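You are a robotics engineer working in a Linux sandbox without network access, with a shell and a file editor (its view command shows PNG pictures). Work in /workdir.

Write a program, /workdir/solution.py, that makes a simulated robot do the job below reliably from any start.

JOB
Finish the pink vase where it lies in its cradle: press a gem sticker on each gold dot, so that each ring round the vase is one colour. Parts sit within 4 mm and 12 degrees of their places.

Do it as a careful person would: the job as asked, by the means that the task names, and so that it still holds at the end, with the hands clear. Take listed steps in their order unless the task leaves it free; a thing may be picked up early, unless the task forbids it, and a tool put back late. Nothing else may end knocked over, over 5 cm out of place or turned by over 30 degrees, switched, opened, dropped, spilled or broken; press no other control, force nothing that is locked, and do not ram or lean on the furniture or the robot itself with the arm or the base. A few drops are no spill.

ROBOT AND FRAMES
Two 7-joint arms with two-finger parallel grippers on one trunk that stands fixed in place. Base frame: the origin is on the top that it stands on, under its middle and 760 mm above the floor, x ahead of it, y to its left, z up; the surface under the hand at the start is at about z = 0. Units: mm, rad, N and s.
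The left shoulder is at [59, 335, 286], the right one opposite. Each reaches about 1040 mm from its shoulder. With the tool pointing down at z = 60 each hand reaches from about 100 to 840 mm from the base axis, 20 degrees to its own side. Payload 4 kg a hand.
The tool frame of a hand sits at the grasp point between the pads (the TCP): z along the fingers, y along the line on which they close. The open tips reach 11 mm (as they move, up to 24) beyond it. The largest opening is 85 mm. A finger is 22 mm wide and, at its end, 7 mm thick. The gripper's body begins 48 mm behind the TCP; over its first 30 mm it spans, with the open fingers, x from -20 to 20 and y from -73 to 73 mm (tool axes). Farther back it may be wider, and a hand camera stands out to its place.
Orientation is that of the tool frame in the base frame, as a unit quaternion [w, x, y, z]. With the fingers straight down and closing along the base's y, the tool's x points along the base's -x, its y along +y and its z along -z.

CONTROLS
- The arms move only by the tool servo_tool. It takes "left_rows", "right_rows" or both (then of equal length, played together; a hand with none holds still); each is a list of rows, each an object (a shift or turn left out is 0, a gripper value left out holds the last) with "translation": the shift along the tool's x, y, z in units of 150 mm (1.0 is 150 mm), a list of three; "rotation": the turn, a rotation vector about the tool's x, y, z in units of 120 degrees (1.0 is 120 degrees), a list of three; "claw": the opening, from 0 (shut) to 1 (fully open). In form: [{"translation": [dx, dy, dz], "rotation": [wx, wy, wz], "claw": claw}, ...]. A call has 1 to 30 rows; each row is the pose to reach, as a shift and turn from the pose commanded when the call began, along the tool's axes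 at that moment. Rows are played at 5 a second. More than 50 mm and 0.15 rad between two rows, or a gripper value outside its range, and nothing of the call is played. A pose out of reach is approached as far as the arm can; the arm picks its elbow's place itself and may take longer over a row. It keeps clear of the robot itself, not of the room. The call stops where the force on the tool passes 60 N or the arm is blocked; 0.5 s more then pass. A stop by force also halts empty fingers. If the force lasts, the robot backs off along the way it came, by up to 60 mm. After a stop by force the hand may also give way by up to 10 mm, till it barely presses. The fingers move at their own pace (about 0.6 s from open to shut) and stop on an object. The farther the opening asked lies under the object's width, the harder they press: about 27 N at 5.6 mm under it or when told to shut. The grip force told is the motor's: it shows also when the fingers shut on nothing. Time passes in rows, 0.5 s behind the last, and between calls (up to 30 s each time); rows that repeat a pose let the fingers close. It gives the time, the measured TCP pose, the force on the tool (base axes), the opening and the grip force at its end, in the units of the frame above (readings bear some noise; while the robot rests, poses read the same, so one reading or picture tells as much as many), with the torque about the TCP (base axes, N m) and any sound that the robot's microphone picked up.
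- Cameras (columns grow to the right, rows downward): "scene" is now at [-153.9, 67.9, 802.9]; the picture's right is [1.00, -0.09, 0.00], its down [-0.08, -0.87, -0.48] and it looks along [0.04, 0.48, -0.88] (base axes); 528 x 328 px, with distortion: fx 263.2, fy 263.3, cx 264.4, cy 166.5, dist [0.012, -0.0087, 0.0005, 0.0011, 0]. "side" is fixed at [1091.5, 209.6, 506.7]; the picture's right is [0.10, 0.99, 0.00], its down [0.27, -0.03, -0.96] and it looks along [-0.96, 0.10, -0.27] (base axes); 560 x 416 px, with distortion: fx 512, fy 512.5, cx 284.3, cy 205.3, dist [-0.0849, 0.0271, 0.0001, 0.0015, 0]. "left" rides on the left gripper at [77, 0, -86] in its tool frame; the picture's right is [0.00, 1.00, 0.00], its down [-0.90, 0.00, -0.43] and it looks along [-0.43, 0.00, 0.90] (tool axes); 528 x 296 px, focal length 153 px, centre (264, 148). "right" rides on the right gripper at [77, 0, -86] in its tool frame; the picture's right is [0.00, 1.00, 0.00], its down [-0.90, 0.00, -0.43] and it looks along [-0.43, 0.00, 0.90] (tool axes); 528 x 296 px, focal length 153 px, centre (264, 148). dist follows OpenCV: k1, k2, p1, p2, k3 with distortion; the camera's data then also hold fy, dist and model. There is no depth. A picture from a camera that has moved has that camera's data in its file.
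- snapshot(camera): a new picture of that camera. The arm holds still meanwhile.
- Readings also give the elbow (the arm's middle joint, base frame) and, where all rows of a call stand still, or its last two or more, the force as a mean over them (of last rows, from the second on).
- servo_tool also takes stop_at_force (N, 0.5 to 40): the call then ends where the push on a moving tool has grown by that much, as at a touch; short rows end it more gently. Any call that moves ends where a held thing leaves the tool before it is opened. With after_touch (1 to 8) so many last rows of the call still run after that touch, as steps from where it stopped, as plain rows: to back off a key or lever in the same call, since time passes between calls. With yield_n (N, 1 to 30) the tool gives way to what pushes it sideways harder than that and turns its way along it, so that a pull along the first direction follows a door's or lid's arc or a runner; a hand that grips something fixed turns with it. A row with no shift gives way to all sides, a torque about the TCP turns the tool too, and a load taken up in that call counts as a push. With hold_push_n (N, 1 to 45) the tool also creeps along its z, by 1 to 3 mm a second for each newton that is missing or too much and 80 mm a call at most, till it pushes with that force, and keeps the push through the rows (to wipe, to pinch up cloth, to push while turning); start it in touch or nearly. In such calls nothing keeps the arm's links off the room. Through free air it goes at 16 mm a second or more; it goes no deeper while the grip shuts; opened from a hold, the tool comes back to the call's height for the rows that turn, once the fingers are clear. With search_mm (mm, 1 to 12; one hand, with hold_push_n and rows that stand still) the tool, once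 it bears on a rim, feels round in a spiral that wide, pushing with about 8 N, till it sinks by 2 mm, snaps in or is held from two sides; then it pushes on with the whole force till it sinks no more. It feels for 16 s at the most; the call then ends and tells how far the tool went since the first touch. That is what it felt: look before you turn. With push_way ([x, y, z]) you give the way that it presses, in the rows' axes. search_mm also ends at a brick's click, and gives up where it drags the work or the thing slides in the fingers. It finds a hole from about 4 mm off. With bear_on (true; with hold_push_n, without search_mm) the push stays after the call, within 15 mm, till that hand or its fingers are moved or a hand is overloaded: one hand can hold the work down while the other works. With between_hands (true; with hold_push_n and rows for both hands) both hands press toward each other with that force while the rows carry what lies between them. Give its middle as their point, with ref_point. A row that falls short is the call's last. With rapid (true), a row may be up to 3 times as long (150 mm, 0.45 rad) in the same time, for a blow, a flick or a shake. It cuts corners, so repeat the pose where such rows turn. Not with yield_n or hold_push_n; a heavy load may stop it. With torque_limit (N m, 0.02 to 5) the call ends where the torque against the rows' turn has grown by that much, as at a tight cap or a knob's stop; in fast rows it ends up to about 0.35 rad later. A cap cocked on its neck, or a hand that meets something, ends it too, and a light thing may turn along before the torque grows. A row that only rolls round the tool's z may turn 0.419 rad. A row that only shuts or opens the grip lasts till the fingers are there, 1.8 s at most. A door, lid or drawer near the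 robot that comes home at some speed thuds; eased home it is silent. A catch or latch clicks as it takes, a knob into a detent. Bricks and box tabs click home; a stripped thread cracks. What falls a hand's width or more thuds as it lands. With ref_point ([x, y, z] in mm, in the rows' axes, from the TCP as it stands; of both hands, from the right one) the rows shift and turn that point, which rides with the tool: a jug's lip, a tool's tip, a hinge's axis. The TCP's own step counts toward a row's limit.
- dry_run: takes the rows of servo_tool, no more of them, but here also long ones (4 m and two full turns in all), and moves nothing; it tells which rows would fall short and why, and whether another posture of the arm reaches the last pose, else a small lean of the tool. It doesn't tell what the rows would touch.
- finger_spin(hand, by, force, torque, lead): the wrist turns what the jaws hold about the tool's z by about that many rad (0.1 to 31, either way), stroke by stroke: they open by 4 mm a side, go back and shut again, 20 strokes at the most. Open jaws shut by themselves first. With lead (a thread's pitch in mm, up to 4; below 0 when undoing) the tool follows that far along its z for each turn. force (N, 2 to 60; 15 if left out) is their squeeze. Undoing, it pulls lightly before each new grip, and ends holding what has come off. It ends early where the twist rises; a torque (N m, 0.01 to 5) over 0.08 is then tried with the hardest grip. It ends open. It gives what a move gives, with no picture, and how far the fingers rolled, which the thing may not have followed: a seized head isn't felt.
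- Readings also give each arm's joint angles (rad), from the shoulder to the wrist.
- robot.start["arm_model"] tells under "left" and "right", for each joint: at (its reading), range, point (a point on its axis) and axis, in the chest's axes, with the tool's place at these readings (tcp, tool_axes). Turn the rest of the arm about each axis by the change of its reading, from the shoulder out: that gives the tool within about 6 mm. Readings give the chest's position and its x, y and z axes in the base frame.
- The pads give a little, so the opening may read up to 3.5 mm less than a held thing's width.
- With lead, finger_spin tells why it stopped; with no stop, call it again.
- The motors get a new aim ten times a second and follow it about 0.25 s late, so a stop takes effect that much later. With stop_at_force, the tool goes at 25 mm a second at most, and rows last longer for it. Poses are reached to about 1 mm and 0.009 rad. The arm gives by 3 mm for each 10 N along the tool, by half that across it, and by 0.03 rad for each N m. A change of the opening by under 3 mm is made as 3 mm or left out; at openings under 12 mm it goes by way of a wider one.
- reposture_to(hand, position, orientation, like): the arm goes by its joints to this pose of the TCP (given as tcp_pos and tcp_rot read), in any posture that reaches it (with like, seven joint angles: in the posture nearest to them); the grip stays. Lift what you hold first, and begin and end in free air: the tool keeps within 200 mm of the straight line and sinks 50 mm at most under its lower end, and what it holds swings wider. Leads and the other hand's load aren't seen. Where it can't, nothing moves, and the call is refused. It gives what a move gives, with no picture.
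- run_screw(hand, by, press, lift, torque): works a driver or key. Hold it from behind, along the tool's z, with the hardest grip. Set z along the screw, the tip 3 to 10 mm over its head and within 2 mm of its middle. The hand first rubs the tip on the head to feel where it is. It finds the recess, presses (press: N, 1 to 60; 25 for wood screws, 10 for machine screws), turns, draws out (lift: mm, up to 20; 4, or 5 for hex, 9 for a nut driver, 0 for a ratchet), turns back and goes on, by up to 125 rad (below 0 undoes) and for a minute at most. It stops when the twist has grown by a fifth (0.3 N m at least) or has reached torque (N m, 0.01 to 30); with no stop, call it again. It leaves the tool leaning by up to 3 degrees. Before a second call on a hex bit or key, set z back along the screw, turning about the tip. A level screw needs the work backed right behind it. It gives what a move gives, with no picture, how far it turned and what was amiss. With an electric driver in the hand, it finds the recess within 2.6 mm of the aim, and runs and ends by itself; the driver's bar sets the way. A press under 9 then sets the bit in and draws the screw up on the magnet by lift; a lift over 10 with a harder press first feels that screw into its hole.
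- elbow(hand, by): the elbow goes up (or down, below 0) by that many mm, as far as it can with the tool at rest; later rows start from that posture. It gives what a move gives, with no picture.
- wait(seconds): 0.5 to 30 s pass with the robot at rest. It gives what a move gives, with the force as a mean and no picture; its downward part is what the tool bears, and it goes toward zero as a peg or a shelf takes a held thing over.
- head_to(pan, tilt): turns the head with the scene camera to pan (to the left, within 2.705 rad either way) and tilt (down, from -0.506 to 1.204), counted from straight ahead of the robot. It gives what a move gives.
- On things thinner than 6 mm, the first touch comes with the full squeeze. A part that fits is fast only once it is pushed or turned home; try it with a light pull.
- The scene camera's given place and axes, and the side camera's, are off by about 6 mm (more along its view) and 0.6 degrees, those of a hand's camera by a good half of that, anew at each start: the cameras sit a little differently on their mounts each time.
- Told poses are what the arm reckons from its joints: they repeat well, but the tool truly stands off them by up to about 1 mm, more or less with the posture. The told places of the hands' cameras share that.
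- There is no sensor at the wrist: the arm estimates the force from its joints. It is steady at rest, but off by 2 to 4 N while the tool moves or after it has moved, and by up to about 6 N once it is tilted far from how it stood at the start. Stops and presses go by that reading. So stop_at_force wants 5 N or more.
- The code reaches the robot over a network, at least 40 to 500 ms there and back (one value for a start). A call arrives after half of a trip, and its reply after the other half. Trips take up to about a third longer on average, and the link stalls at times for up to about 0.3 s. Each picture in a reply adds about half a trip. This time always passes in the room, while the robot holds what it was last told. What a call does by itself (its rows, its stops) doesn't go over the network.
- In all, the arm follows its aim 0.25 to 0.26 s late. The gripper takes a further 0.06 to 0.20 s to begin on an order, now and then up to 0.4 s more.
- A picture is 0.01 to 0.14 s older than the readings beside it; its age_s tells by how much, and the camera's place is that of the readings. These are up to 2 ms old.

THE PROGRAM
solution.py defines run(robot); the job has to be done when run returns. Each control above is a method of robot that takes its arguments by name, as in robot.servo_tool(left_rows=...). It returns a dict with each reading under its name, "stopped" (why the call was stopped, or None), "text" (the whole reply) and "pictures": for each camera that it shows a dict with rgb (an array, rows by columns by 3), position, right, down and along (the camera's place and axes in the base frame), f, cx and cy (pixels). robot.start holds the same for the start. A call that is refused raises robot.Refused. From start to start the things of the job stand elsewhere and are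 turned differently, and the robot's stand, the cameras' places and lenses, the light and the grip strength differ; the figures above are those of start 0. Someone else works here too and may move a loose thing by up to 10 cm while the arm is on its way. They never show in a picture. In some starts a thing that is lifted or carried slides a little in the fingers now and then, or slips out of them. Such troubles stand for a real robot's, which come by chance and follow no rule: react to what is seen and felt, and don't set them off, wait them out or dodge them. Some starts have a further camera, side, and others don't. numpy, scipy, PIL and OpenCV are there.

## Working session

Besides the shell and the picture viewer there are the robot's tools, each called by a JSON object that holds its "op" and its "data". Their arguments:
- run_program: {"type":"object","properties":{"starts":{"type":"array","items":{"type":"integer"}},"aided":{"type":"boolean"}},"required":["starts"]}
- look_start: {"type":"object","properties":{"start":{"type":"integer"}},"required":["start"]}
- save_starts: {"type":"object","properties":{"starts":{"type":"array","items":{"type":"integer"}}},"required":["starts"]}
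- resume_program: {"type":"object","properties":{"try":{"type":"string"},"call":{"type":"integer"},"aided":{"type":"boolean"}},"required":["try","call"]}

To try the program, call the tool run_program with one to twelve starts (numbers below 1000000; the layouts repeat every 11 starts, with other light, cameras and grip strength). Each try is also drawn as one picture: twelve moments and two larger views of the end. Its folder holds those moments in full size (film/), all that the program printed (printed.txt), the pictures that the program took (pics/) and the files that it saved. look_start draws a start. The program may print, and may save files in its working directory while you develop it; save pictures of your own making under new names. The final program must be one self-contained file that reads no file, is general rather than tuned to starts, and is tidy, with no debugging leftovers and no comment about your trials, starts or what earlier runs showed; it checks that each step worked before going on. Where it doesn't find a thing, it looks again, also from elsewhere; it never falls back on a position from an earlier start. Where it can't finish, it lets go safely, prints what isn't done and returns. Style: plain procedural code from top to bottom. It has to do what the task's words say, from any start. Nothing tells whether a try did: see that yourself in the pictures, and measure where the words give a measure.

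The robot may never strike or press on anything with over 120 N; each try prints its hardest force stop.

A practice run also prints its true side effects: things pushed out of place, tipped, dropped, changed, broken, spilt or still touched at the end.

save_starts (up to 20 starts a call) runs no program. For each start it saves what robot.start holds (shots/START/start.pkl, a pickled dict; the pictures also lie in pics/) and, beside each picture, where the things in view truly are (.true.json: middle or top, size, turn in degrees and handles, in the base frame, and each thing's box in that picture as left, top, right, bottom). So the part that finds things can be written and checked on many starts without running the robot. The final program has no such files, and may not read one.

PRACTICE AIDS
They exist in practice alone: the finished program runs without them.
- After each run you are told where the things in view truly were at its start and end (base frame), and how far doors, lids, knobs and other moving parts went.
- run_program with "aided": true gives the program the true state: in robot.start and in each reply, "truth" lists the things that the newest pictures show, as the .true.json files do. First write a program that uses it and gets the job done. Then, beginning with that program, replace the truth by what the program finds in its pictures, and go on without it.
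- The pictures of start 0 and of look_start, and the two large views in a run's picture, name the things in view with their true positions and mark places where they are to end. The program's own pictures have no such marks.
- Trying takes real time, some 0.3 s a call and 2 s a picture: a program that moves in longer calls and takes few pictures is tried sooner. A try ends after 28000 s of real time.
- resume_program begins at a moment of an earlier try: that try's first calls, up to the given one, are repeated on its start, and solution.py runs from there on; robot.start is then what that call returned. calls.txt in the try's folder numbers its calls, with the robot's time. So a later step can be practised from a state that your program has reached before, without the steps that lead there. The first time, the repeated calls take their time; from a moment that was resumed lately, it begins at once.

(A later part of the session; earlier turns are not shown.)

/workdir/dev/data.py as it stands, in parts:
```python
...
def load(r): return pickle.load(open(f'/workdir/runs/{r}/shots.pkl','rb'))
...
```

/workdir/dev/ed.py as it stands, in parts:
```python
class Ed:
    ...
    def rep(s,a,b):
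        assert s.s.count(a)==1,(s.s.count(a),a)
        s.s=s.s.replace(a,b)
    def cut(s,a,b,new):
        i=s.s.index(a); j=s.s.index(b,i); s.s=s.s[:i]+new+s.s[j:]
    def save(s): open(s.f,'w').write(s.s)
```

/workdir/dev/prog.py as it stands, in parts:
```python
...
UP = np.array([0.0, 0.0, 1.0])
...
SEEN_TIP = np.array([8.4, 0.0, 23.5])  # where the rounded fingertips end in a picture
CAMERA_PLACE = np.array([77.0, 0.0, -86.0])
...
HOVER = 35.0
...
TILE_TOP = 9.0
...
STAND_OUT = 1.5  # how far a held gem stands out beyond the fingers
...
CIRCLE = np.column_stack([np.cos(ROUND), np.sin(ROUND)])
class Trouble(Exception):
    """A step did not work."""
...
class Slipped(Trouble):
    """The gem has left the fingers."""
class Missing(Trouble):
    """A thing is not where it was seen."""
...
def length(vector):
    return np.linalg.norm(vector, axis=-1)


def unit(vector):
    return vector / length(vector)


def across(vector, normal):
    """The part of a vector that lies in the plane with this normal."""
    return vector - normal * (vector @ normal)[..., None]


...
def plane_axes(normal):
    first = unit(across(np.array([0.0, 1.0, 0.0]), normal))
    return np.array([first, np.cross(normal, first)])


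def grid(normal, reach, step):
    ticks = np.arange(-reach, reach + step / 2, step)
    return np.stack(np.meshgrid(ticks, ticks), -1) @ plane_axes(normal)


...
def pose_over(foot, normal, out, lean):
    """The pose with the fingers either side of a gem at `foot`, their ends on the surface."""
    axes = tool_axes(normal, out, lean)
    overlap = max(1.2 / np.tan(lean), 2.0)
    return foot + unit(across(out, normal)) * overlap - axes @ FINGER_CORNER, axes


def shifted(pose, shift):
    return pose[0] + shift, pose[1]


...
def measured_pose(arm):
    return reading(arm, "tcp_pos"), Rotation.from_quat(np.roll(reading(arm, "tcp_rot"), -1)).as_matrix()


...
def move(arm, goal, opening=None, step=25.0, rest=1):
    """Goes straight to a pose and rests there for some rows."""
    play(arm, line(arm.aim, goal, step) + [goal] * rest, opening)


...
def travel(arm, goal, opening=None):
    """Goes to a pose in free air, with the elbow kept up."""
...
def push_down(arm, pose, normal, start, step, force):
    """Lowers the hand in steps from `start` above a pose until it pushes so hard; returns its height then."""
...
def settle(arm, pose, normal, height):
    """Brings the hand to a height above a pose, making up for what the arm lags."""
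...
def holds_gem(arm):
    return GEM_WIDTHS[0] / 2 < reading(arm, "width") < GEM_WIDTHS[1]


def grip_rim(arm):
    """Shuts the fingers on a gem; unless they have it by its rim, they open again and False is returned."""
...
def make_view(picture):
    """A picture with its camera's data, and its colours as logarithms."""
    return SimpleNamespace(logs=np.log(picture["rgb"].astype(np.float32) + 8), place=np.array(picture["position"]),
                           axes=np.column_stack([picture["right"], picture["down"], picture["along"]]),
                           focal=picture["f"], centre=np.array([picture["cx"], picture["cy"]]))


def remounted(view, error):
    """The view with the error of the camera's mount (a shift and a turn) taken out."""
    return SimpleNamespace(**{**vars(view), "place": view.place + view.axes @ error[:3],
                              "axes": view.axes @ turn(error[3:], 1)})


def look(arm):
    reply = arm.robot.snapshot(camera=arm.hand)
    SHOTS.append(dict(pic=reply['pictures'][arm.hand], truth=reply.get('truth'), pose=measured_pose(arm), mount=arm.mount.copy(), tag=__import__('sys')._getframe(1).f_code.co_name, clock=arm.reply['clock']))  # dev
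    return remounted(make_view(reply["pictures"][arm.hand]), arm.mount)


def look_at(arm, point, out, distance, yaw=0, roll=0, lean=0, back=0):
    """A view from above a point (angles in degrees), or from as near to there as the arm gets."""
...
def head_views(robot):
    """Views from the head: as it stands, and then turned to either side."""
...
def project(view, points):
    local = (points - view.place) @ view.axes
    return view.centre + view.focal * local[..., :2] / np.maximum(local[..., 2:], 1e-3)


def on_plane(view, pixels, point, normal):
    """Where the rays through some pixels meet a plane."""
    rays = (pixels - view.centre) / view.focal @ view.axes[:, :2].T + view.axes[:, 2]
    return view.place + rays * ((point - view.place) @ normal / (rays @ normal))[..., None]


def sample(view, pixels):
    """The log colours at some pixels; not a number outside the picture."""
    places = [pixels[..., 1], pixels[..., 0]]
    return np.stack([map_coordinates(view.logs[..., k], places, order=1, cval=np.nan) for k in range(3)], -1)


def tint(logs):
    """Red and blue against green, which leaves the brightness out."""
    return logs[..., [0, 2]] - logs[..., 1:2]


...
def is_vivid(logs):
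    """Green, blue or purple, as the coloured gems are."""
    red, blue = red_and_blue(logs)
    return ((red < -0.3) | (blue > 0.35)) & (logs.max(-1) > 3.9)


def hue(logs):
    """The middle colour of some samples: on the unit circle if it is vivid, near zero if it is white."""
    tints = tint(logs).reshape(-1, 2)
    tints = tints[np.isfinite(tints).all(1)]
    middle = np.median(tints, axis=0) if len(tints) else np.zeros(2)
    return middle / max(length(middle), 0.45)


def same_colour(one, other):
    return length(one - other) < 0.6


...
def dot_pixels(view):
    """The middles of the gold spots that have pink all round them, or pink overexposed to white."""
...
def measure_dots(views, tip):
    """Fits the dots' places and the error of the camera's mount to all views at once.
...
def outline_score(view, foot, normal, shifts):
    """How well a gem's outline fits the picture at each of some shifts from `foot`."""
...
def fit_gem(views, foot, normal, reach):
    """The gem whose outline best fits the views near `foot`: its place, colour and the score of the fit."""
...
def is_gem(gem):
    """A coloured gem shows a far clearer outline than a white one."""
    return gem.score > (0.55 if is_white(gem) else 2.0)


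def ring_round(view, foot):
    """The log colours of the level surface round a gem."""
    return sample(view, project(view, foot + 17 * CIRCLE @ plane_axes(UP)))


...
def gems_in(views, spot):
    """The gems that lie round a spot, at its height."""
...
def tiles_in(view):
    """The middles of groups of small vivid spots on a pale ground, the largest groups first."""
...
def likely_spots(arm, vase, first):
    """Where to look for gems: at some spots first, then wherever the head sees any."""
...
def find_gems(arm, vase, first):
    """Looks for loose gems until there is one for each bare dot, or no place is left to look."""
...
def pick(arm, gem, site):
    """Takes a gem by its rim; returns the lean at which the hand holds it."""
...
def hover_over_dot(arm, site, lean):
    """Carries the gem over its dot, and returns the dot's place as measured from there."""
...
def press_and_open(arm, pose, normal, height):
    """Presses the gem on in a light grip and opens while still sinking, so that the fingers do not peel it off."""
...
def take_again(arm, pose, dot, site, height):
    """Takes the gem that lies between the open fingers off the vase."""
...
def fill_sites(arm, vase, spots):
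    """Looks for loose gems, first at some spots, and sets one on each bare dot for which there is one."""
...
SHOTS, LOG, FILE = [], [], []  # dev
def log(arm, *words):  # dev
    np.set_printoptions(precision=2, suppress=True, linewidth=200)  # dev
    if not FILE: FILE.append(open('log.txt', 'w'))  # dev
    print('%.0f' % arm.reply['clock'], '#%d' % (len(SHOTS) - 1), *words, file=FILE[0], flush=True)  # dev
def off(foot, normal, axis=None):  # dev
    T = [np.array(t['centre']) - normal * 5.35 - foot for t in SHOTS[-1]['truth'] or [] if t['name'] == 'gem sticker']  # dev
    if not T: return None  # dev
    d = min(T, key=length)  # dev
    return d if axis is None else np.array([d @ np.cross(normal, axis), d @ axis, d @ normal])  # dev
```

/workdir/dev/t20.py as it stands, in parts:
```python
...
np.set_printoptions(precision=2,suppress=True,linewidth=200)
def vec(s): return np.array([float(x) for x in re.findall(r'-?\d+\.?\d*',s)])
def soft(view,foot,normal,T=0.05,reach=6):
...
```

```bash
cd /workdir/dev; cat > t27.py <<'E'
import pickle,numpy as np,sys
import prog as P
from prog import *
np.set_printoptions(precision=2,suppress=True,linewidth=200)
G=pickle.load(open('first2.pkl','rb'))
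a=lambda f: np.array([f(g) for g in G])
def soft(view,foot,normal,T=0.05,reach=5):
    sh=grid(normal,reach,0.5).reshape(-1,3); s=outline_score(view,foot,normal,sh); w=np.exp((s-s.max())/(T*s.max())); return foot+w@sh/w.sum(),s.max()
NOM=Rotation.from_rotvec(np.radians([-19.98,-20.0,88.36])).as_matrix()
def view_of(s,mode=2):
    v=make_view(s['pic']); p,ax=s['pose']
    if mode>=1: v.place=p+ax@CAMERA_PLACE
    if mode>=2: v.axes=ax@NOM
    return v
for st in sorted({g['st'] for g in G}):
    S=pickle.load(open(f'../runs/031_start{st}/shots.pkl','rb'))
    # structure of camera - tool
    A=np.vstack([np.hstack([s['pose'][1],np.eye(3)]) for s in S]); b=np.concatenate([np.array(s['pic']['position'])-s['pose'][0] for s in S])
    x=np.linalg.lstsq(A,b,rcond=None)[0]; print(st,'mount',x[:3],'world',x[3:],'rms',(b-A@x).reshape(-1,3).std(0),'rot',np.degrees(Rotation.from_matrix([s['pose'][1].T@make_view(s['pic']).axes for s in S]).mean().as_rotvec()))
    log_=open(f'../runs/031_start{st}/log.txt').read().split('\n'); n=int([l for l in log_ if ' fine ' in l][0].split()[1][1:])
    byclock={(tuple(s['pose'][0]),s['tag']):s for s in S}
    views=[view_of(s) for s in S[n-5:n+1]]; p,ax=S[n]['pose']
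    dots,err=measure_dots(views,p+ax@SEEN_TIP); info=P.LOG.pop()
    for g in G:
        if g['st']!=st: continue
        V=lambda k,t: remounted(view_of(byclock[(tuple(g[k]['pose'][0]),t)]),err)
        out=unit(across(g['hov']['pose'][1][:,0],UP))
        f,_=soft(V('hov','hover_over_gem'),g['gem'],UP); g['hov2']=(f-g['gem'])@out
        d0=dots[np.argmin(length(dots-g['dot']))]; v=V('carry','hover_over_dot'); ds=on_plane(v,dot_pixels(v),d0,g['normal']); d=ds[np.argmin(length(ds-d0))]
        g['dot2']=(d-g['dot'])@g['axis']; g['dotba']=(d0-g['dot'])@g['axis']; g['h2']=g['push'][-1]-(d-g['dot'])@g['normal']
        place,axes=g['carry']['pose']; lean=np.radians(g['lean'])
        ref=pose_over(np.zeros(3),UP,np.array([1.,0,0]),lean); local=ref[1].T@(-UP*1.0-ref[0]); nl=ref[1].T@UP
        foot=place+axes@local; nn=axes@nl
        f,s=soft(v,foot,nn); g['inh2']=(f-foot)@g['axis']
        g['rel2']=(soft(V('rel','stick'),d,g['normal'])[0]-d)@g['axis']; g['done2']=(soft(V('done','stick'),d,g['normal'])[0]-d)@g['axis']
        g['Vcarry']=v; g['foot_inh']=foot; g['n_inh']=nn
pickle.dump(G,open('first3.pkl','wb'))
E
python t27.py; cat > t28.py <<'E'
import pickle,numpy as np
from prog import *
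np.set_printoptions(precision=2,suppress=True,linewidth=200)
G=pickle.load(open('first3.pkl','rb'))
a=lambda f: np.array([f(g) for g in G]); k=lambda n:a(lambda g:g[n])
def reg(name,y,*cols):
    A=np.column_stack([np.ones(len(y))]+list(cols)); c=np.linalg.lstsq(A,y,rcond=None)[0]; print('%-40s'%name,c,'sd %.2f -> %.2f'%(y.std(),(y-A@c).std()))
miss=k('miss'); lean=k('lean')-20; white=a(lambda g:g['hovfit'][1]<1.7); c=~white; inner=a(lambda g:abs(g['gem'][1])<330)
for nm,m in (('all',c|white),('col',c)):
    print(nm)
    reg('hov,dot',miss[m],k('hov2')[m],k('dot2')[m]); reg('hov,dotba',miss[m],k('hov2')[m],k('dotba')[m]); reg('hov,dot,h,lean',miss[m],k('hov2')[m],k('dot2')[m],k('h2')[m],lean[m]); reg('hov,dot,dotba,h,lean,inner',miss[m],k('hov2')[m],k('dot2')[m],k('dotba')[m],k('h2')[m],lean[m],inner[m])
    reg('inh,dot,h',miss[m],k('inh2')[m],k('dot2')[m],k('h2')[m]); reg('inh,dot,h,hov,lean',miss[m],k('inh2')[m],k('dot2')[m],k('h2')[m],k('hov2')[m],lean[m])
    reg('done',miss[m],k('done2')[m]); reg('done,h',miss[m],k('done2')[m],k('h2')[m]); reg('done,h,lean',miss[m],k('done2')[m],k('h2')[m],lean[m]);  reg('rel,h',miss[m],k('rel2')[m],k('h2')[m])
reg('h2~inh,hov',k('h2'),k('inh2'),k('hov2'))
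E
python t28.py
```

```text
115 mount [ 76.76   0.02 -86.22] world [-0.39 -0.32  0.36] rms [0.18 0.18 0.17] rot [-19.97 -19.96  88.4 ]
116 mount [ 76.81   0.02 -86.15] world [-0.03 -0.47 -0.17] rms [0.16 0.16 0.2 ] rot [-19.94 -20.01  88.38]
117 mount [ 76.75   0.02 -86.23] world [ 0.17  0.61 -0.31] rms [0.2  0.15 0.17] rot [-20.02 -19.98  88.35]
118 mount [ 76.83   0.02 -86.07] world [-0.34  0.38  0.55] rms [0.19 0.15 0.17] rot [-20.02 -20.01  88.35]
119 mount [ 76.83   0.   -86.12] world [-0.39 -0.37  0.52] rms [0.19 0.17 0.16] rot [-19.98 -19.94  88.4 ]
120 mount [ 76.81  -0.01 -86.14] world [-0.06  0.48 -0.15] rms [0.16 0.17 0.16] rot [-20.   -20.01  88.41]
121 mount [ 76.77  -0.06 -85.99] world [-0.23  0.4  -0.06] rms [0.19 0.17 0.16] rot [-20.03 -20.    88.36]
122 mount [ 76.86   0.05 -86.15] world [-0.55  0.09  0.54] rms [0.15 0.17 0.18] rot [-19.94 -20.01  88.4 ]
123 mount [ 76.81   0.01 -86.11] world [ 0.25  0.69 -0.21] rms [0.16 0.17 0.18] rot [-19.93 -19.98  88.41]
124 mount [ 76.86  -0.03 -86.1 ] world [-0.45  0.39 -0.14] rms [0.17 0.17 0.17] rot [-20.07 -19.98  88.34]
125 mount [ 76.75   0.   -86.23] world [ 0.26 -0.38  0.31] rms [0.15 0.14 0.16] rot [-20.05 -19.99  88.29]
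all
hov,dot                                  [ 0.05  0.92 -0.35] sd 1.20 -> 0.97
hov,dotba                                [ 0.11  0.89 -0.54] sd 1.20 -> 0.94
hov,dot,h,lean                           [ 0.32  0.86 -0.42 -0.08 -0.1 ] sd 1.20 -> 0.90
hov,dot,dotba,h,lean,inner               [ 0.33  0.86  0.24 -0.84  0.23 -0.07 -0.5 ] sd 1.20 -> 0.84
inh,dot,h                                [ 0.2   0.91 -0.81 -0.79] sd 1.20 -> 0.81
inh,dot,h,hov,lean                       [ 0.27  0.69 -0.69 -0.59  0.38 -0.08] sd 1.20 -> 0.72
done                                     [0.41 0.79] sd 1.20 -> 0.67
done,h                                   [0.25 0.81 0.22] sd 1.20 -> 0.66
done,h,lean                              [ 0.33  0.77  0.22 -0.04] sd 1.20 -> 0.64
rel,h                                    [-0.42  0.77  0.45] sd 1.20 -> 0.70
col
hov,dot                                  [-0.14  1.19 -0.22] sd 1.13 -> 0.76
hov,dotba                                [-0.11  1.16 -0.38] sd 1.13 -> 0.75
hov,dot,h,lean                           [ 0.24  1.09 -0.32 -0.25 -0.08] sd 1.13 -> 0.68
hov,dot,dotba,h,lean,inner               [ 0.27  1.11 -0.01 -0.41 -0.09 -0.04 -0.45] sd 1.13 -> 0.65
inh,dot,h                                [ 0.18  0.96 -0.91 -0.94] sd 1.13 -> 0.69
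inh,dot,h,hov,lean                       [ 0.24  0.59 -0.66 -0.65  0.53 -0.07] sd 1.13 -> 0.59
done                                     [0.33 0.8 ] sd 1.13 -> 0.51
done,h                                   [0.22 0.83 0.17] sd 1.13 -> 0.50
done,h,lean                              [ 0.28  0.8   0.16 -0.03] sd 1.13 -> 0.49
rel,h                                    [-0.4   0.74  0.36] sd 1.13 -> 0.64
h2~inh,hov                               [ 0.55  0.32 -0.24] sd 0.61 -> 0.54
```

```bash
cd /workdir/dev; cat >> t28.py <<'E'
print()
def show(name,e): print('%-28s col %.2f %.2f [%.1f %.1f] white %.2f %.2f [%.1f %.1f]'%(name,e[c].mean(),e[c].std(),e[c].min(),e[c].max(),e[~c].mean(),e[~c].std(),e[~c].min(),e[~c].max()))
hov,dot,ba,inh,h=map(k,('hov2','dot2','dotba','inh2','h2'))
show('now',miss); show('hov,dot',miss-hov+dot); show('hov,ba',miss-hov+ba); show('hov,avg',miss-hov+(ba+dot)/2); show('inh,dot',miss-inh+dot); show('inh,ba',miss-inh+ba); show('inh,dot,h',miss-inh+dot+h)
for w in (0.3,0.5,0.7): show('mix %.1f dot'%w,miss-w*inh-(1-w)*hov+dot); show('mix %.1f ba'%w,miss-w*inh-(1-w)*hov+ba); show('mix %.1f avg'%w,miss-w*inh-(1-w)*hov+(ba+dot)/2)
show('done',k('done2')+dot-miss); show('done-dot',k('done2')-miss); show('done ba',k('done2')+dot-ba-miss);show('rel',k('rel2')-miss)
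print((miss-hov+ba)[~c]); print((miss-inh+ba)[~c]); print(hov[~c])
E
python t28.py | tail -26
```

```text
rel,h                                    [-0.4   0.74  0.36] sd 1.13 -> 0.64
h2~inh,hov                               [ 0.55  0.32 -0.24] sd 0.61 -> 0.54

now                          col 0.30 1.13 [-3.5 2.5] white 0.72 1.45 [-3.0 2.0]
hov,dot                      col -0.13 0.84 [-2.3 1.7] white 0.56 1.48 [-1.7 3.2]
hov,ba                       col -0.03 0.81 [-1.8 1.8] white 0.74 1.40 [-1.8 3.5]
hov,avg                      col -0.08 0.79 [-1.9 1.4] white 0.65 1.43 [-1.8 3.4]
inh,dot                      col -0.51 0.93 [-4.0 1.5] white -0.09 1.13 [-2.4 1.9]
inh,ba                       col -0.41 0.88 [-3.9 1.7] white 0.09 1.06 [-1.7 2.0]
inh,dot,h                    col 0.19 0.69 [-1.9 1.5] white 0.70 1.20 [-1.2 3.0]
mix 0.3 dot                  col -0.24 0.80 [-2.2 1.5] white 0.36 1.19 [-1.6 2.4]
mix 0.3 ba                   col -0.15 0.76 [-1.9 1.5] white 0.54 1.10 [-1.4 2.3]
mix 0.3 avg                  col -0.19 0.75 [-2.0 1.2] white 0.45 1.13 [-1.4 2.3]
mix 0.5 dot                  col -0.32 0.80 [-2.2 1.3] white 0.23 1.07 [-1.6 1.8]
mix 0.5 ba                   col -0.22 0.76 [-2.1 1.3] white 0.41 0.97 [-1.2 2.0]
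mix 0.5 avg                  col -0.27 0.75 [-2.2 1.2] white 0.32 1.01 [-1.4 1.9]
mix 0.7 dot                  col -0.39 0.84 [-2.9 1.3] white 0.10 1.03 [-1.9 1.8]
mix 0.7 ba                   col -0.30 0.79 [-2.8 1.5] white 0.28 0.94 [-1.2 2.0]
mix 0.7 avg                  col -0.35 0.79 [-2.9 1.4] white 0.19 0.97 [-1.5 1.8]
done                         col -0.41 0.67 [-2.2 1.2] white -0.80 1.16 [-2.8 1.4]
done-dot                     col -0.34 0.57 [-1.6 1.4] white -0.82 1.15 [-2.4 1.0]
done ba                      col -0.44 0.77 [-2.4 1.5] white -1.00 1.10 [-2.7 1.1]
rel                          col 0.32 0.81 [-2.0 2.0] white -0.14 0.92 [-1.7 1.5]
[ 3.53 -0.06  0.09  0.21  0.4  -0.5   2.07 -1.36 -0.84  0.24  2.37  2.94  1.28  0.79 -1.81  1.5   0.91  1.48]
[-0.68  0.85 -1.67  0.1   0.81 -0.94  2.02 -1.11  0.94 -0.41  0.04  0.3  -1.65  0.04 -0.39  1.56  0.01  1.75]
[-1.75  1.28 -0.21 -0.41  0.36  1.28  0.74 -1.1   2.08  0.72 -0.57 -0.93  0.99 -0.05  0.18 -0.11  0.39  0.49]
```

```bash
cd /workdir/dev; ls ../runs/*/shots.pkl | awk -F/ '{print $3}' | tr '\n' ' '; cat > t29.py <<'E'
import pickle,glob,numpy as np,sys
from prog import *
np.set_printoptions(precision=2,suppress=True,linewidth=220)
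for f in sorted(glob.glob('../runs/03[01]_*/shots.pkl')+glob.glob('../runs/02[89]_*/shots.pkl')):
    S=pickle.load(open(f,'rb')); R=[]; tile=[]
    for i,s in enumerate(S[:60]):
        if not s.get('truth') or not s['mount'].any() or s['tag'] not in ('look_at','hover_over_gem'): continue
        v=remounted(make_view(s['pic']),s['mount'])
        for t in s['truth']:
            c=np.array(t['centre'])
            if t['name']!='gem sticker' or c[2]>20 or length((c-s['pose'][0])[:2])>(110 if s['tag']=='look_at' else 30): continue
            foot=np.array([c[0],c[1],9.])
            if not np.isfinite(ring_round(v,foot)).all(): continue
            g=fit_gem([v],foot,UP,1.5); sm=sample(v,project(v,g.foot+UP*8.5+6*np.vstack([CIRCLE[::2],CIRCLE[::4]/2])@plane_axes(UP)))
            R.append([g.score,is_vivid(sm).mean(),*np.median(tint(sm),0),sm.max(-1).mean()]); tile.append(np.median(tint(ring_round(v,foot)),0))
    if not R: continue
    R=np.array(R); w=R[:,0]<1.7
    print(f.split('/')[2],len(R),'tile',np.median(tile,0),'white vivid max %.2f'%R[w,1].max(initial=0),'score %.2f'%R[w,0].max(initial=0),'| col vivid min',np.sort(R[~w,1])[:4],'score %.2f'%R[~w,0].min(),'bright %.2f'%R[~w,4].min())
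E
python t29.py
```

```text
020_start1 020_start7 021_start7 022_start2 022_start3 022_start4 022_start5 022_start6 022_start7 023_start14 023_start3 024_start10 024_start8 025_start10 025_start13 025_start8 025_start9 026_start10 026_start8 029_start100 029_start101 029_start102 029_start103 029_start104 029_start105 029_start106 029_start108 029_start109 029_start110 029_start111 030_start101 030_start104 030_start106 030_start107 030_start108 030_start113 030_start114 031_start115 031_start116 031_start117 031_start118 031_start119 031_start120 031_start121 031_start122 031_start123 031_start124 031_start125 029_start100 36 tile [ 0.02 -0.05] white vivid max 0.00 score 1.07 | col vivid min [0.12 0.33 0.33 0.38] score 2.17 bright 4.87
029_start101 31 tile [ 0.02 -0.03] white vivid max 0.00 score 0.97 | col vivid min [0.33 0.92 0.96 1.  ] score 2.52 bright 4.57
029_start102 50 tile [ 0.01 -0.1 ] white vivid max 0.00 score 1.18 | col vivid min [0.   0.33 0.54 0.79] score 2.31 bright 4.70
029_start103 36 tile [ 0.01 -0.05] white vivid max 0.00 score 1.11 | col vivid min [0.38 0.5  0.62 0.88] score 2.56 bright 4.49
029_start104 32 tile [ 0.04 -0.08] white vivid max 0.00 score 1.12 | col vivid min [0.42 0.54 0.75 0.79] score 2.61 bright 4.67
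029_start105 35 tile [-0.01 -0.04] white vivid max 0.00 score 1.12 | col vivid min [0.92 0.96 0.96 0.96] score 2.68 bright 4.60
029_start106 44 tile [ 0.   -0.05] white vivid max 0.00 score 1.03 | col vivid min [0.25 0.42 0.46 0.46] score 2.18 bright 4.92
029_start108 35 tile [-0.05 -0.05] white vivid max 0.00 score 1.06 | col vivid min [0.62 0.67 0.88 0.88] score 1.78 bright 4.49
029_start109 34 tile [ 0.03 -0.06] white vivid max 0.00 score 1.15 | col vivid min [0.29 0.54 0.83 0.88] score 2.44 bright 4.64
029_start110 49 tile [ 0.01 -0.05] white vivid max 0.00 score 1.41 | col vivid min [0.79 0.83 0.83 0.96] score 2.54 bright 4.57
029_start111 35 tile [ 0.06 -0.12] white vivid max 0.00 score 1.11 | col vivid min [0.   0.   0.21 0.29] score 1.89 bright 4.40
030_start101 34 tile [ 0.02 -0.03] white vivid max 0.00 score 0.97 | col vivid min [0.38 0.92 0.96 1.  ] score 2.39 bright 4.56
030_start104 35 tile [ 0.04 -0.08] white vivid max 0.00 score 1.09 | col vivid min [0.38 0.46 0.54 0.75] score 2.55 bright 4.76
030_start106 47 tile [ 0.   -0.05] white vivid max 0.00 score 1.03 | col vivid min [0.25 0.42 0.5  0.5 ] score 2.19 bright 4.89
030_start107 35 tile [-0.02 -0.01] white vivid max 0.00 score 0.94 | col vivid min [0.88 0.92 0.96 1.  ] score 2.27 bright 4.68
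030_start108 35 tile [-0.05 -0.05] white vivid max 0.00 score 1.05 | col vivid min [0.54 0.67 0.83 0.92] score 1.98 bright 4.57
030_start113 36 tile [ 0.02 -0.05] white vivid max 0.00 score 1.19 | col vivid min [0.25 0.33 0.54 0.75] score 2.37 bright 4.77
030_start114 36 tile [ 0.02 -0.06] white vivid max 0.00 score 1.16 | col vivid min [0.38 0.5  0.54 0.83] score 2.63 bright 4.71
031_start115 43 tile [ 0.   -0.06] white vivid max 0.00 score 1.10 | col vivid min [0.42 0.46 0.79 0.83] score 2.37 bright 4.43
031_start116 59 tile [ 0.07 -0.09] white vivid max 0.00 score 1.07 | col vivid min [0.   0.12 0.12 0.21] score 2.16 bright 4.82
031_start117 61 tile [ 0.03 -0.07] white vivid max 0.00 score 1.01 | col vivid min [0.33 0.38 0.42 0.46] score 2.41 bright 4.85
031_start118 42 tile [ 0.   -0.03] white vivid max 0.00 score 1.11 | col vivid min [0.42 0.75 0.83 0.92] score 2.55 bright 4.24
031_start119 43 tile [ 0.06 -0.05] white vivid max 0.00 score 1.04 | col vivid min [0.12 0.46 0.75 0.79] score 2.25 bright 4.52
031_start120 44 tile [ 0.03 -0.01] white vivid max 0.00 score 1.09 | col vivid min [0.54 0.79 0.83 0.88] score 2.33 bright 4.65
031_start121 44 tile [ 0.01 -0.04] white vivid max 0.00 score 1.17 | col vivid min [0.46 0.58 0.83 0.88] score 2.48 bright 4.81
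031_start122 44 tile [ 0.02 -0.07] white vivid max 0.00 score 1.13 | col vivid min [0.29 0.54 0.75 0.79] score 2.30 bright 4.61
031_start123 75 tile [ 0.06 -0.13] white vivid max 0.00 score 1.47 | col vivid min [0.46 0.54 0.54 0.67] score 2.45 bright 4.80
031_start124 73 tile [ 0.04 -0.05] white vivid max 0.00 score 1.14 | col vivid min [0.21 0.38 0.42 0.42] score 2.42 bright 4.91
031_start125 43 tile [-0.02  0.  ] white vivid max 0.00 score 1.05 | col vivid min [0.38 0.38 0.38 0.79] score 2.35 bright 4.63
```

```bash
cd /workdir/dev; cat > t30.py <<'E'
import pickle,glob,numpy as np,sys
from prog import *
np.set_printoptions(precision=2,suppress=True,linewidth=220)
FACE=[(6.2,8.8),(9.0,6.5),(11.4,3.0)]
ALL=[]
for f in sorted(glob.glob('../runs/03[01]_*/shots.pkl')+glob.glob('../runs/02[89]_*/shots.pkl')):
    S=pickle.load(open(f,'rb')); R=[]
    for i,s in enumerate(S[:80]):
        if not s.get('truth') or not s['mount'].any() or s['tag'] not in ('look_at','hover_over_gem'): continue
        v=remounted(make_view(s['pic']),s['mount'])
        for t in s['truth']:
            c=np.array(t['centre'])
            if t['name']!='gem sticker' or c[2]>20 or length((c-s['pose'][0])[:2])>(110 if s['tag']=='look_at' else 30): continue
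            foot=np.array([c[0],c[1],9.])
            if not np.isfinite(ring_round(v,foot)).all(): continue
            g=fit_gem([v],foot,UP,1.5); sm=sample(v,project(v,np.vstack([g.foot+UP*h+r*CIRCLE@plane_axes(UP) for h,r in FACE])))
            vv=is_vivid(sm); hu=unit(np.median(tint(sm[vv]),0)) if vv.any() else [0,0]
            R.append([g.score,vv.mean(),length(np.median(tint(sm),0)),np.degrees(np.arctan2(hu[1],hu[0])),s['tag']=='hover_over_gem'])
    if not R: continue
    R=np.array(R); w=R[:,0]<1.7; h=R[:,4]==1; ALL.append(R)
    print(f.split('/')[2],len(R),'white vivid max %.2f tint %.2f'%(R[w,1].max(initial=0),R[w,2].max(initial=0)),'| col vivid min',np.sort(R[~w,1])[:3],'hover',np.sort(R[~w&h,1])[:2],'score',np.sort(R[~w&h,0])[:2])
R=np.vstack(ALL); c=R[:,0]>1.7; print(np.histogram(R[c,3],np.arange(-180,181,10))[0])
E
python t30.py
```

```text
029_start100 36 white vivid max 0.00 tint 0.06 | col vivid min [0.11 0.2  0.29] hover [0.75 0.91] score [2.5  2.69]
029_start101 31 white vivid max 0.00 tint 0.05 | col vivid min [0.28 0.62 0.64] hover [] score []
029_start102 50 white vivid max 0.00 tint 0.11 | col vivid min [0.02 0.24 0.31] hover [0.85 0.88] score [2.32 2.69]
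029_start103 36 white vivid max 0.00 tint 0.06 | col vivid min [0.28 0.44 0.59] hover [0.91 0.96] score [2.65 2.73]
029_start104 32 white vivid max 0.00 tint 0.11 | col vivid min [0.26 0.51 0.55] hover [] score []
029_start105 35 white vivid max 0.00 tint 0.05 | col vivid min [0.88 0.95 0.97] hover [0.98 0.99] score [2.68 2.85]
029_start106 44 white vivid max 0.00 tint 0.07 | col vivid min [0.18 0.27 0.29] hover [] score []
029_start108 35 white vivid max 0.00 tint 0.07 | col vivid min [0.42 0.67 0.71] hover [0.84 0.93] score [2.04 2.37]
029_start109 34 white vivid max 0.00 tint 0.08 | col vivid min [0.26 0.44 0.58] hover [0.85 0.93] score [2.44 2.78]
029_start110 49 white vivid max 0.00 tint 0.21 | col vivid min [0.79 0.84 0.84] hover [0.96 0.99] score [2.54 2.86]
029_start111 35 white vivid max 0.00 tint 0.14 | col vivid min [0.01 0.03 0.11] hover [0.41 0.8 ] score [2.27 2.58]
030_start101 34 white vivid max 0.00 tint 0.05 | col vivid min [0.28 0.64 0.64] hover [0.76 0.96] score [2.39 2.74]
030_start104 35 white vivid max 0.00 tint 0.11 | col vivid min [0.24 0.35 0.53] hover [0.95 0.97] score [2.71 2.83]
030_start106 47 white vivid max 0.00 tint 0.07 | col vivid min [0.17 0.29 0.32] hover [0.77 0.88] score [2.3  2.59]
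030_start107 35 white vivid max 0.00 tint 0.02 | col vivid min [0.78 0.81 0.82] hover [0.89 0.92] score [2.27 2.34]
030_start108 35 white vivid max 0.00 tint 0.07 | col vivid min [0.42 0.66 0.74] hover [0.93 0.93] score [2.46 2.55]
030_start113 36 white vivid max 0.00 tint 0.07 | col vivid min [0.21 0.29 0.39] hover [0.94] score [2.76]
030_start114 36 white vivid max 0.00 tint 0.08 | col vivid min [0.26 0.3  0.49] hover [0.93 0.94] score [2.7  2.73]
031_start115 44 white vivid max 0.00 tint 0.09 | col vivid min [0.3  0.36 0.55] hover [0.84 0.88] score [2.37 2.42]
031_start116 63 white vivid max 0.00 tint 0.15 | col vivid min [0.   0.07 0.07] hover [0.48 0.5 ] score [2.23 2.26]
031_start117 65 white vivid max 0.00 tint 0.12 | col vivid min [0.23 0.25 0.28] hover [0.86 0.88] score [2.4  2.58]
031_start118 44 white vivid max 0.00 tint 0.06 | col vivid min [0.34 0.65 0.76] hover [0.8  0.91] score [2.55 2.55]
031_start119 43 white vivid max 0.00 tint 0.12 | col vivid min [0.12 0.3  0.48] hover [0.59 0.69] score [2.43 2.48]
031_start120 44 white vivid max 0.00 tint 0.05 | col vivid min [0.36 0.54 0.72] hover [0.75 0.83] score [2.33 2.41]
031_start121 44 white vivid max 0.00 tint 0.08 | col vivid min [0.34 0.52 0.76] hover [0.76 0.9 ] score [2.48 2.5 ]
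031_start122 44 white vivid max 0.00 tint 0.09 | col vivid min [0.2  0.5  0.53] hover [0.83 0.89] score [2.56 2.61]
031_start123 107 white vivid max 0.00 tint 0.20 | col vivid min [0.24 0.27 0.28] hover [0.75 0.78] score [2.45 2.45]
031_start124 77 white vivid max 0.00 tint 0.10 | col vivid min [0.15 0.22 0.23] hover [0.62 0.71] score [2.3  2.39]
031_start125 44 white vivid max 0.00 tint 0.01 | col vivid min [0.24 0.3  0.31] hover [0.84 0.84] score [2.42 2.45]
[  0   0  67 263  24   0   0   0   0   0   0   0   0   0   0   0   0   0   1   0   0   0  16 303  42   0   0   0   0   0   0 100 248   2   0   0]
```

```bash
cd /workdir/dev; cp prog.py prog_v2.py; cat ed.py; python - <<'E'
import numpy as np
from scipy.spatial.transform import Rotation
M=Rotation.from_rotvec(np.radians([-19.99,-19.99,88.36])).as_matrix(); print(M.round(4), np.degrees(np.arctan2(-M[0,2],M[2,2])))
E
sed -n 1,12p ../runs/031_start123/calls.txt | cut -c1-200; grep -c . ../runs/031_start121/calls.txt; tail -2 ../runs/031_start121/calls.txt | cut -c1-200
```

```text
class Ed:
    def __init__(s,f='/workdir/dev/prog.py'): s.f=f; s.s=open(f).read()
    def rep(s,a,b):
        assert s.s.count(a)==1,(s.s.count(a),a)
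        s.s=s.s.replace(a,b)
    def cut(s,a,b,new):
        i=s.s.index(a); j=s.s.index(b,i); s.s=s.s[:i]+new+s.s[j:]
    def save(s): open(s.f,'w').write(s.s)
[[ 3.000e-04 -9.027e-01 -4.304e-01]
 [ 1.000e+00  3.000e-04  1.000e-04]
 [ 1.000e-04 -4.304e-01  9.027e-01]] 25.491277714870122
1 0.2 s snapshot
2 2.4 s servo_tool
3 7.0 s servo_tool
4 8.4 s servo_tool
5 17.3 s reposture_to
6 19.7 s servo_tool
7 22.7 s servo_tool
8 23.0 s snapshot
9 25.2 s servo_tool
10 25.5 s snapshot
11 27.7 s servo_tool
12 28.0 s snapshot
461
460 688.8 s servo_tool
461 693.3 s reposture_to
```

```bash
cd /workdir/dev; cat > e40.py <<'E'
from ed import Ed
e=Ed()
e.rep('''CAMERA_PLACE = np.array([77.0, 0.0, -86.0])
''','''CAMERA_PLACE = np.array([77.0, 0.0, -86.0])
CAMERA_AXES = Rotation.from_euler("zy", [90, -25.5], degrees=True).as_matrix()  # right, down, along
''')
e.cut('def look(arm):','def look_at(','''def look(arm):
    """A view from the hand's camera, placed by the hand's own pose."""
    reply = arm.robot.snapshot(camera=arm.hand)
    SHOTS.append(dict(pic=reply['pictures'][arm.hand], truth=reply.get('truth'), pose=measured_pose(arm), mount=arm.mount.copy(), tag=__import__('sys')._getframe(1).f_code.co_name, clock=arm.reply['clock'], own=(reply.get(arm.hand + '_tcp_pos'), reply.get(arm.hand + '_tcp_rot'))))  # dev
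    view = make_view(reply["pictures"][arm.hand])
    place, axes = measured_pose(arm)
    view.place, view.axes = place + axes @ CAMERA_PLACE, axes @ CAMERA_AXES
    return remounted(view, arm.mount)


''')
e.cut('def hue(logs):','def same_colour','''def hue(logs):
    """The middle colour of some samples as a point on the unit circle, or zero if it is white."""
    middle = np.nanmedian(tint(logs), axis=0)
    return unit(middle) if length(middle) > 0.28 else np.zeros(2)


''')
e.rep('''BASE = [(0.7, 9.6)]  # the mirror-like part under it
''','''BASE = [(0.7, 9.6)]  # the mirror-like part under it
FACETS = [(6.2, 8.8), (9.0, 6.5), (11.4, 3.0)]  # where its colour is read
''')
e.cut('def outline(view, foot','def edge_worth','''def circles(foot, normal, rims):
    """Points on some circles of a gem, each given by its height and radius."""
    return np.vstack([foot + normal * height + radius * CIRCLE @ plane_axes(normal) for height, radius in rims])


def outline(view, foot, normal, rims):
    """Pixels on the outline of a gem, one for each direction of CIRCLE."""
    pixels = project(view, circles(foot, normal, rims))
    return pixels[np.argmax(pixels @ CIRCLE.T, axis=0)]


''')
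e.cut('def fit_gem(views','def clutter','''def fit_gem(views, foot, normal, reach):
    """The gem whose outline best fits the views near `foot`: its place, colour and the score of the fit.

    Glare may whiten most of a coloured gem, so a few vivid facets decide its colour.
    """
    shifts = grid(normal, reach, 0.5).reshape(-1, 3)
    scores = np.mean([outline_score(view, foot, normal, shifts) for view in views], axis=0)
    foot = foot + np.average(shifts, 0, np.exp(20 * scores / max(scores.max(), 0.1)))
    facets = np.vstack([sample(view, project(view, circles(foot, normal, FACETS))) for view in views])
    vivid = is_vivid(facets)
    return SimpleNamespace(foot=foot, colour=hue(facets[vivid] if vivid.mean() > 0.02 else facets), score=scores.max())


def is_white(colour):
    return not colour.any()


def least_score(colour):
    """A coloured gem shows a far clearer outline than a white one."""
    return 0.55 if is_white(colour) else 1.8


def ring_round(view, foot):
    """The log colours of the level surface round a gem."""
    return sample(view, project(view, circles(foot, UP, [(0, 17)])))


''')
e.rep('''            if is_gem(gem) and edges < (min(0.38, 0.42 * gem.score) if is_white(gem) else gem.score - 1.8):
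''','''            most_edges = min(0.38, 0.42 * gem.score) if is_white(gem.colour) else gem.score - 1.8
            if gem.score > least_score(gem.colour) and edges < most_edges:
''')
e.rep('''        if not (is_gem(seen) and same_colour(seen.colour, gem.colour)):''','''        if seen.score < least_score(gem.colour) or not same_colour(seen.colour, gem.colour):''')
e.cut('def likely_spots(','def find_gems','''def likely_spots(arm, vase, first):
    """Where to look for gems: at some spots first, then wherever the head sees any, then beside the vase."""
    yield from first
    for view in head_views(arm.robot):
        for spots in tiles_in(view):
            spots = spots[length(spots - vase.top) > 170]
            if len(spots):
                yield (spots.min(0) + spots.max(0)) / 2
    side = np.cross(UP, vase.sites[0].axis)
    yield from (vase.top + side * 135, vase.top - side * 135)


''')
e.cut('def hover_over_dot(','def press_and_open','''def hover_over_dot(arm, site, lean):
    """Carries the gem over its dot; returns the dot's place, and how far along the vase the gem sits off in the hand."""
    travel(arm, shifted(pose_over(site.dot, site.normal, site.axis, lean), site.normal * HOVER))
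    if not holds_gem(arm):
        raise Slipped("the gem is no longer in the fingers")
    view = look(arm)
    dots = on_plane(view, dot_pixels(view), site.dot, site.normal)
    near = dots[length(dots - site.dot) < 5]
    held = fit_gem([view], site.dot + site.normal * (HOVER - STAND_OUT), site.normal, 7)
    log(arm, 'dot', *[d - site.dot for d in near], 'held %.1f %.2f' % ((held.foot - site.dot) @ site.axis, held.score))  # dev
    if not len(near):
        raise Missing("a dot is not where it was seen")
    return near[0], (held.foot - site.dot) @ site.axis


''')
e.cut('def take_again(','# ---------------------------------------------------------------- the job','''def take_again(arm, dot, site, lean, height):
    """Takes the gem that lies between the open fingers off the vase.

    The fingers follow it only to the camera's side: behind them they would reach the next gem.
    """
    for lower in (0, 0.8, 1.6):
        miss = (fit_gem([look(arm)], dot, site.normal, 7).foot - dot) @ site.axis
        pose = pose_over(dot + site.axis * max(miss, 0), site.normal, site.axis, lean)
        settle(arm, pose, site.normal, height - lower)
        if grip_rim(arm):
            move(arm, shifted(pose, site.normal * (height + 8)), step=2)
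            return
    raise Slipped("the gem could not be taken again")


def stick(arm, site, lean):
    """Sticks the held gem on its dot, and takes it off again until it holds there.

    A gem that has not stuck slides down against the lower finger when the fingers open.
    """
    normal, side = site.normal, np.cross(site.normal, site.axis)
    for attempt in range(8):
        dot, offset = hover_over_dot(arm, site, lean)
        pose = pose_over(dot - site.axis * offset * IN_HAND_TRUST, normal, site.axis, lean)
        height = push_down(arm, pose, normal, 7.0, 0.8, 4.0)
        press_and_open(arm, pose, normal, height)
        slide = (fit_gem([look(arm)], dot, normal, 7).foot - measured_pose(arm)[0]) @ side
        log(arm, 'released h %.1f slide %.1f' % (height, slide), 'true', off(dot, normal, site.axis))  # dev
        if abs(slide) < 2.5:
            move(arm, shifted(pose, normal * 16), step=6)
            move(arm, shifted(pose, normal * HOVER), rest=2)
            gem = fit_gem([look(arm)], dot, normal, 7)
            log(arm, 'done %.1f %.1f %.2f' % ((gem.foot - dot) @ side, (gem.foot - dot) @ site.axis, gem.score), 'true', off(dot, normal, site.axis))  # dev
            if gem.score < least_score(site.colour):
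                raise Slipped("the gem did not stay on the vase")
            if length(gem.foot - dot) < 3.0 + 0.1 * attempt:
                return
            move(arm, shifted(pose, normal * 16))
            settle(arm, pose, normal, 2.0)
        take_again(arm, dot, site, lean, np.clip(height + 0.2, 0, 1.6))
    raise Trouble("a gem does not stick")


''')
e.rep('''STAND_OUT = 1.5  # how far a held gem stands out beyond the fingers
''','''STAND_OUT = 1.5  # how far a held gem stands out beyond the fingers
IN_HAND_TRUST = 0.55  # the weight of a held gem's picture against the place where it was taken
''')
e.cut('def fill_sites(','def finish_vase','''def fill_sites(arm, vase, spots):
    """Looks for loose gems, first at some spots, and sets one on each bare dot for which there is one.

    `spots` is left holding the places of the gems that were seen but not set.
    """
    gems = find_gems(arm, vase, spots)
    spots[:] = [gem.foot for gem in gems]
    for site in vase.sites:
        for gem in [gem for gem in gems if same_colour(gem.colour, site.colour)]:
            log(arm, 'GEM', gem.foot, site.dot)  # dev
            gems = [other for other in gems if other is not gem]
            spot = gem.foot
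            try:
                lean = pick(arm, gem, site)
            except Missing as trouble:
                print(f"Left for later: {trouble}.")
                log(arm, 'TROUBLE', trouble)  # dev
                continue
            stick(arm, site, lean)
            spots[:] = [other for other in spots if other is not spot]
            break


''')
e.rep('''            spots.append(measured_pose(arm)[0])
''','''            spots.insert(0, measured_pose(arm)[0])
''')
e.save()
E
python e40.py; python - <<'E'
import sys; sys.path.insert(0,'/workdir/dev')
import prog; print(prog.CAMERA_AXES.round(3))
E
grep -n "is_gem\|hue(" prog.py
```

```text
[[ 0.    -0.903 -0.431]
 [ 1.     0.     0.   ]
 [ 0.    -0.431  0.903]]
434:def hue(logs):
589:    return hue(samples[vivid]) if vivid.mean() > 0.006 else np.zeros(2)
676:    return SimpleNamespace(foot=foot, colour=hue(facets[vivid] if vivid.mean() > 0.02 else facets), score=scores.max())
```

```bash
cd /workdir/dev; cat > t31.py <<'E'
import pickle,glob,re,numpy as np,sys
import prog as P
from prog import *
np.set_printoptions(precision=2,suppress=True,linewidth=220)
def vec(s): return np.array([float(x) for x in re.findall(r'-?\d+\.?\d*',s)])
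def raw(s):
    v=make_view(s['pic']); p,ax=s['pose']; v.place,v.axes=p+ax@CAMERA_PLACE,ax@CAMERA_AXES; return v
files=sorted(glob.glob('../runs/03[01]_*/shots.pkl')+glob.glob('../runs/029_*/shots.pkl'))[int(sys.argv[1])::2]
for f in files:
    S=pickle.load(open(f,'rb')); L=open(f.replace('shots.pkl','log.txt')).read().split('\n')
    fine=[l for l in L if ' fine ' in l]
    if not fine or not S[0].get('truth'): continue
    n=int(fine[0].split()[1][1:]); p,ax=S[n]['pose']
    dots,err=measure_dots([raw(s) for s in S[n-5:n+1]],p+ax@SEEN_TIP)
    V=lambda i: remounted(raw(S[i]),err)
    T=lambda i: np.array([t['centre'] for t in S[i]['truth'] if t['name']=='gem sticker']).reshape(-1,3)
    out=[]; sites=[]; nspots=0; rel=[]; don=[]; hov=[]
    for l in L:
        w=l.split()
        if len(w)<3: continue
        i=int(w[1][1:])
        if w[2]=='fine': axis=unit(vec(l.split('fine')[1])[3:6])
        if w[2]=='site': v=vec(l.split('site')[1]); sites.append((v[:3],unit(v[3:6])))
        if w[2]=='GEM': g=vec(l.split('GEM')[1]); dot=g[3:]; normal=min(sites[::-1],key=lambda s:length(s[0]-dot))[1]; side=np.cross(normal,axis); gem=g[:3]
        if w[2]=='hover':
            C=T(i); c=C[np.argmin(length(C-gem))]; s=fit_gem([V(i)],gem,UP,7); hov.append([is_white(s.colour),s.score,length((s.foot-c)[:2])])
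        if w[2] in('released','done'):
            C=T(i)-normal*5.35; c=C[np.argmin(length(C-dot))]; s=fit_gem([V(i)],dot,normal,7)
            if w[2]=='released': rel.append([(s.foot-S[i]['pose'][0])@side,(c-S[i]['pose'][0])@side,(s.foot-c)@axis])
            else: don.append([s.score,length(s.foot-dot),length(across(c-dot,normal))])
        if w[2]=='spot' and nspots<6 and i+3<len(S):
            nspots+=1; spot=across(vec(l.split('spot')[1]),UP); views=[V(k) for k in (i+1,i+2,i+3)]
            found=gems_in(views,spot+UP*TILE_TOP)+gems_in(views,spot); gems=[]
            for gm in sorted(found,key=lambda gem: gem.clarity+0.15*gem.foot[2]/TILE_TOP,reverse=True):
                if all(length(gm.foot-o.foot)>18 for o in gems): gems.append(gm)
            C=np.vstack([T(k) for k in (i+1,i+2,i+3)]); C=np.unique(C[C[:,2]<20],axis=0)
            miss=[c for c in C if abs(c-spot)[:2].max()<100 and not any(length((c-gm.foot)[:2])<4 for gm in gems)]
            false=[(gm.foot.round(),gm.colour,round(gm.score,2)) for gm in gems if not len(C) or length((C-gm.foot)[:,:2]).min()>4]
            odd=[(gm.foot.round(),gm.colour,round(gm.score,2)) for gm in gems if is_white(gm.colour)!=(gm.score<1.7) or (gm.foot[2]<5)]
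            if miss or false or odd: out.append(f'\n     spot#{i} miss {miss} false {false} odd {odd}')
    rel,don,hov=np.array(rel).reshape(-1,3),np.array(don).reshape(-1,3),np.array(hov).reshape(-1,3); st=abs(rel[:,1])<2.5; hw=hov[:,0]==1
    print(f.split('/')[2],'stuck max %.1f'%abs(rel[st,0]).max(initial=0),'slid',abs(rel[~st,0]),'done score %.2f meas %.1f true %.1f'%(don[:,0].min(initial=9),don[:,1].max(initial=0),don[:,2].max(initial=0)),'hover white',hov[hw,1:].ravel(),'col %.2f %.1f'%(hov[~hw,1].min(initial=9),hov[~hw,2].max(initial=0)),*out,flush=True)
E
(python t31.py 0 > o0.txt 2>&1 &  python t31.py 1 > o1.txt 2>&1; wait); cat o0.txt o1.txt | cut -c1-260
```

```text
Traceback (most recent call last):
  File "/workdir/dev/t31.py", line 26, in <module>
    C=T(i); c=C[np.argmin(length(C-gem))]; s=fit_gem([V(i)],gem,UP,7); hov.append([is_white(s.colour),s.score,length((s.foot-c)[:2])])
                                   ^^^
NameError: name 'gem' is not defined. Did you mean: 'gems'?
029_start101 stuck max 0.0 slid [] done score 9.00 meas 0.0 true 0.0 hover white [] col 9.00 0.0
Traceback (most recent call last):
  File "/workdir/dev/t31.py", line 26, in <module>
    C=T(i); c=C[np.argmin(length(C-gem))]; s=fit_gem([V(i)],gem,UP,7); hov.append([is_white(s.colour),s.score,length((s.foot-c)[:2])])
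                                   ^^^
NameError: name 'gem' is not defined. Did you mean: 'gems'?
```

```bash
cd /workdir/dev; grep -m3 -B2 " hover " ../runs/029_start100/log.txt | cut -c1-150; sed -i "s/        if w\[2\]=='hover':/        if w[2] in ('hover','released','done') and '029' in f: continue\n        if w[2]=='hover':/" t31.py; (python t31.py 0 > o0.txt 2>&1 &  python t31.py 1 > o1.txt 2>&1; wait); cat o0.txt o1.txt | cut -c1-260
```

```text
104 #13 FOUND 11 11
115 #13 travel miss 0.5 [  63. -188.   70.] [ 0.8  0.6 -0.7  2.4  0.3  0.7 -0.7]
115 #14 hover [0.  0.5 0. ] [-0.78  0.62] 2.53 lean 24 true [ 0.16  0.63 -0.35]
--
491 #27 TRIAL B 1 h 0.4 w0 19.2 g 1.5 w 19.2 sunk 0.6 dF [-0.8 -1.8  3.2] dP [-0.5 -0.5 -1.4] hand 0.3 ax 0.0 [ 0.02 -1.41 -1.52]
500 #27 travel miss 0.1 [ 130. -757.   70.] [-1.3  0.8  0.2  1.5 -0.2  1.2  0.2]
500 #28 hover [ 0.  -0.5  0. ] [-0.87 -0.49] 2.75 lean 20 true [ 0.29 -0.11 -0.35]
--
833 #40 TRIAL B 1 h -0.3 w0 19.2 g 1.8 w 19.2 sunk -0.5 dF [-0.1  0.8  3. ] dP [-0.  -0.6 -1.2] hand -0.3 ax 2.0 [-0.44  0.24 -1.12]
840 #40 travel miss 0.3 [ 134. -707.   70.] [-1.2  0.7  0.3  1.7 -0.2  1.1  0.2]
840 #41 hover [-0.5  0.5  0. ] [0.56 0.83] 2.68 lean 20 true [ 0.68  0.49 -0.35]
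029_start100 stuck max 0.0 slid [] done score 9.00 meas 0.0 true 0.0 hover white [] col 9.00 0.0
029_start102 stuck max 0.0 slid [] done score 9.00 meas 0.0 true 0.0 hover white [] col 9.00 0.0
029_start104 stuck max 0.0 slid [] done score 9.00 meas 0.0 true 0.0 hover white [] col 9.00 0.0 
     spot#10 miss [] false [] odd [(array([  53., -166.,    0.]), array([0., 0.]), np.float32(0.78))]
029_start106 stuck max 0.0 slid [] done score 9.00 meas 0.0 true 0.0 hover white [] col 9.00 0.0
029_start109 stuck max 0.0 slid [] done score 9.00 meas 0.0 true 0.0 hover white [] col 9.00 0.0
029_start111 stuck max 0.0 slid [] done score 9.00 meas 0.0 true 0.0 hover white [] col 9.00 0.0
Traceback (most recent call last):
  File "/workdir/dev/t31.py", line 27, in <module>
    C=T(i); c=C[np.argmin(length(C-gem))]; s=fit_gem([V(i)],gem,UP,7); hov.append([is_white(s.colour),s.score,length((s.foot-c)[:2])])
                                   ^^^
NameError: name 'gem' is not defined. Did you mean: 'gems'?
029_start101 stuck max 0.0 slid [] done score 9.00 meas 0.0 true 0.0 hover white [] col 9.00 0.0
029_start103 stuck max 0.0 slid [] done score 9.00 meas 0.0 true 0.0 hover white [] col 9.00 0.0
029_start105 stuck max 0.0 slid [] done score 9.00 meas 0.0 true 0.0 hover white [] col 9.00 0.0
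029_start108 stuck max 0.0 slid [] done score 9.00 meas 0.0 true 0.0 hover white [] col 9.00 0.0
029_start110 stuck max 0.0 slid [] done score 9.00 meas 0.0 true 0.0 hover white [] col 9.00 0.0
Traceback (most recent call last):
  File "/workdir/dev/t31.py", line 27, in <module>
    C=T(i); c=C[np.argmin(length(C-gem))]; s=fit_gem([V(i)],gem,UP,7); hov.append([is_white(s.colour),s.score,length((s.foot-c)[:2])])
                                   ^^^
NameError: name 'gem' is not defined. Did you mean: 'gems'?
```

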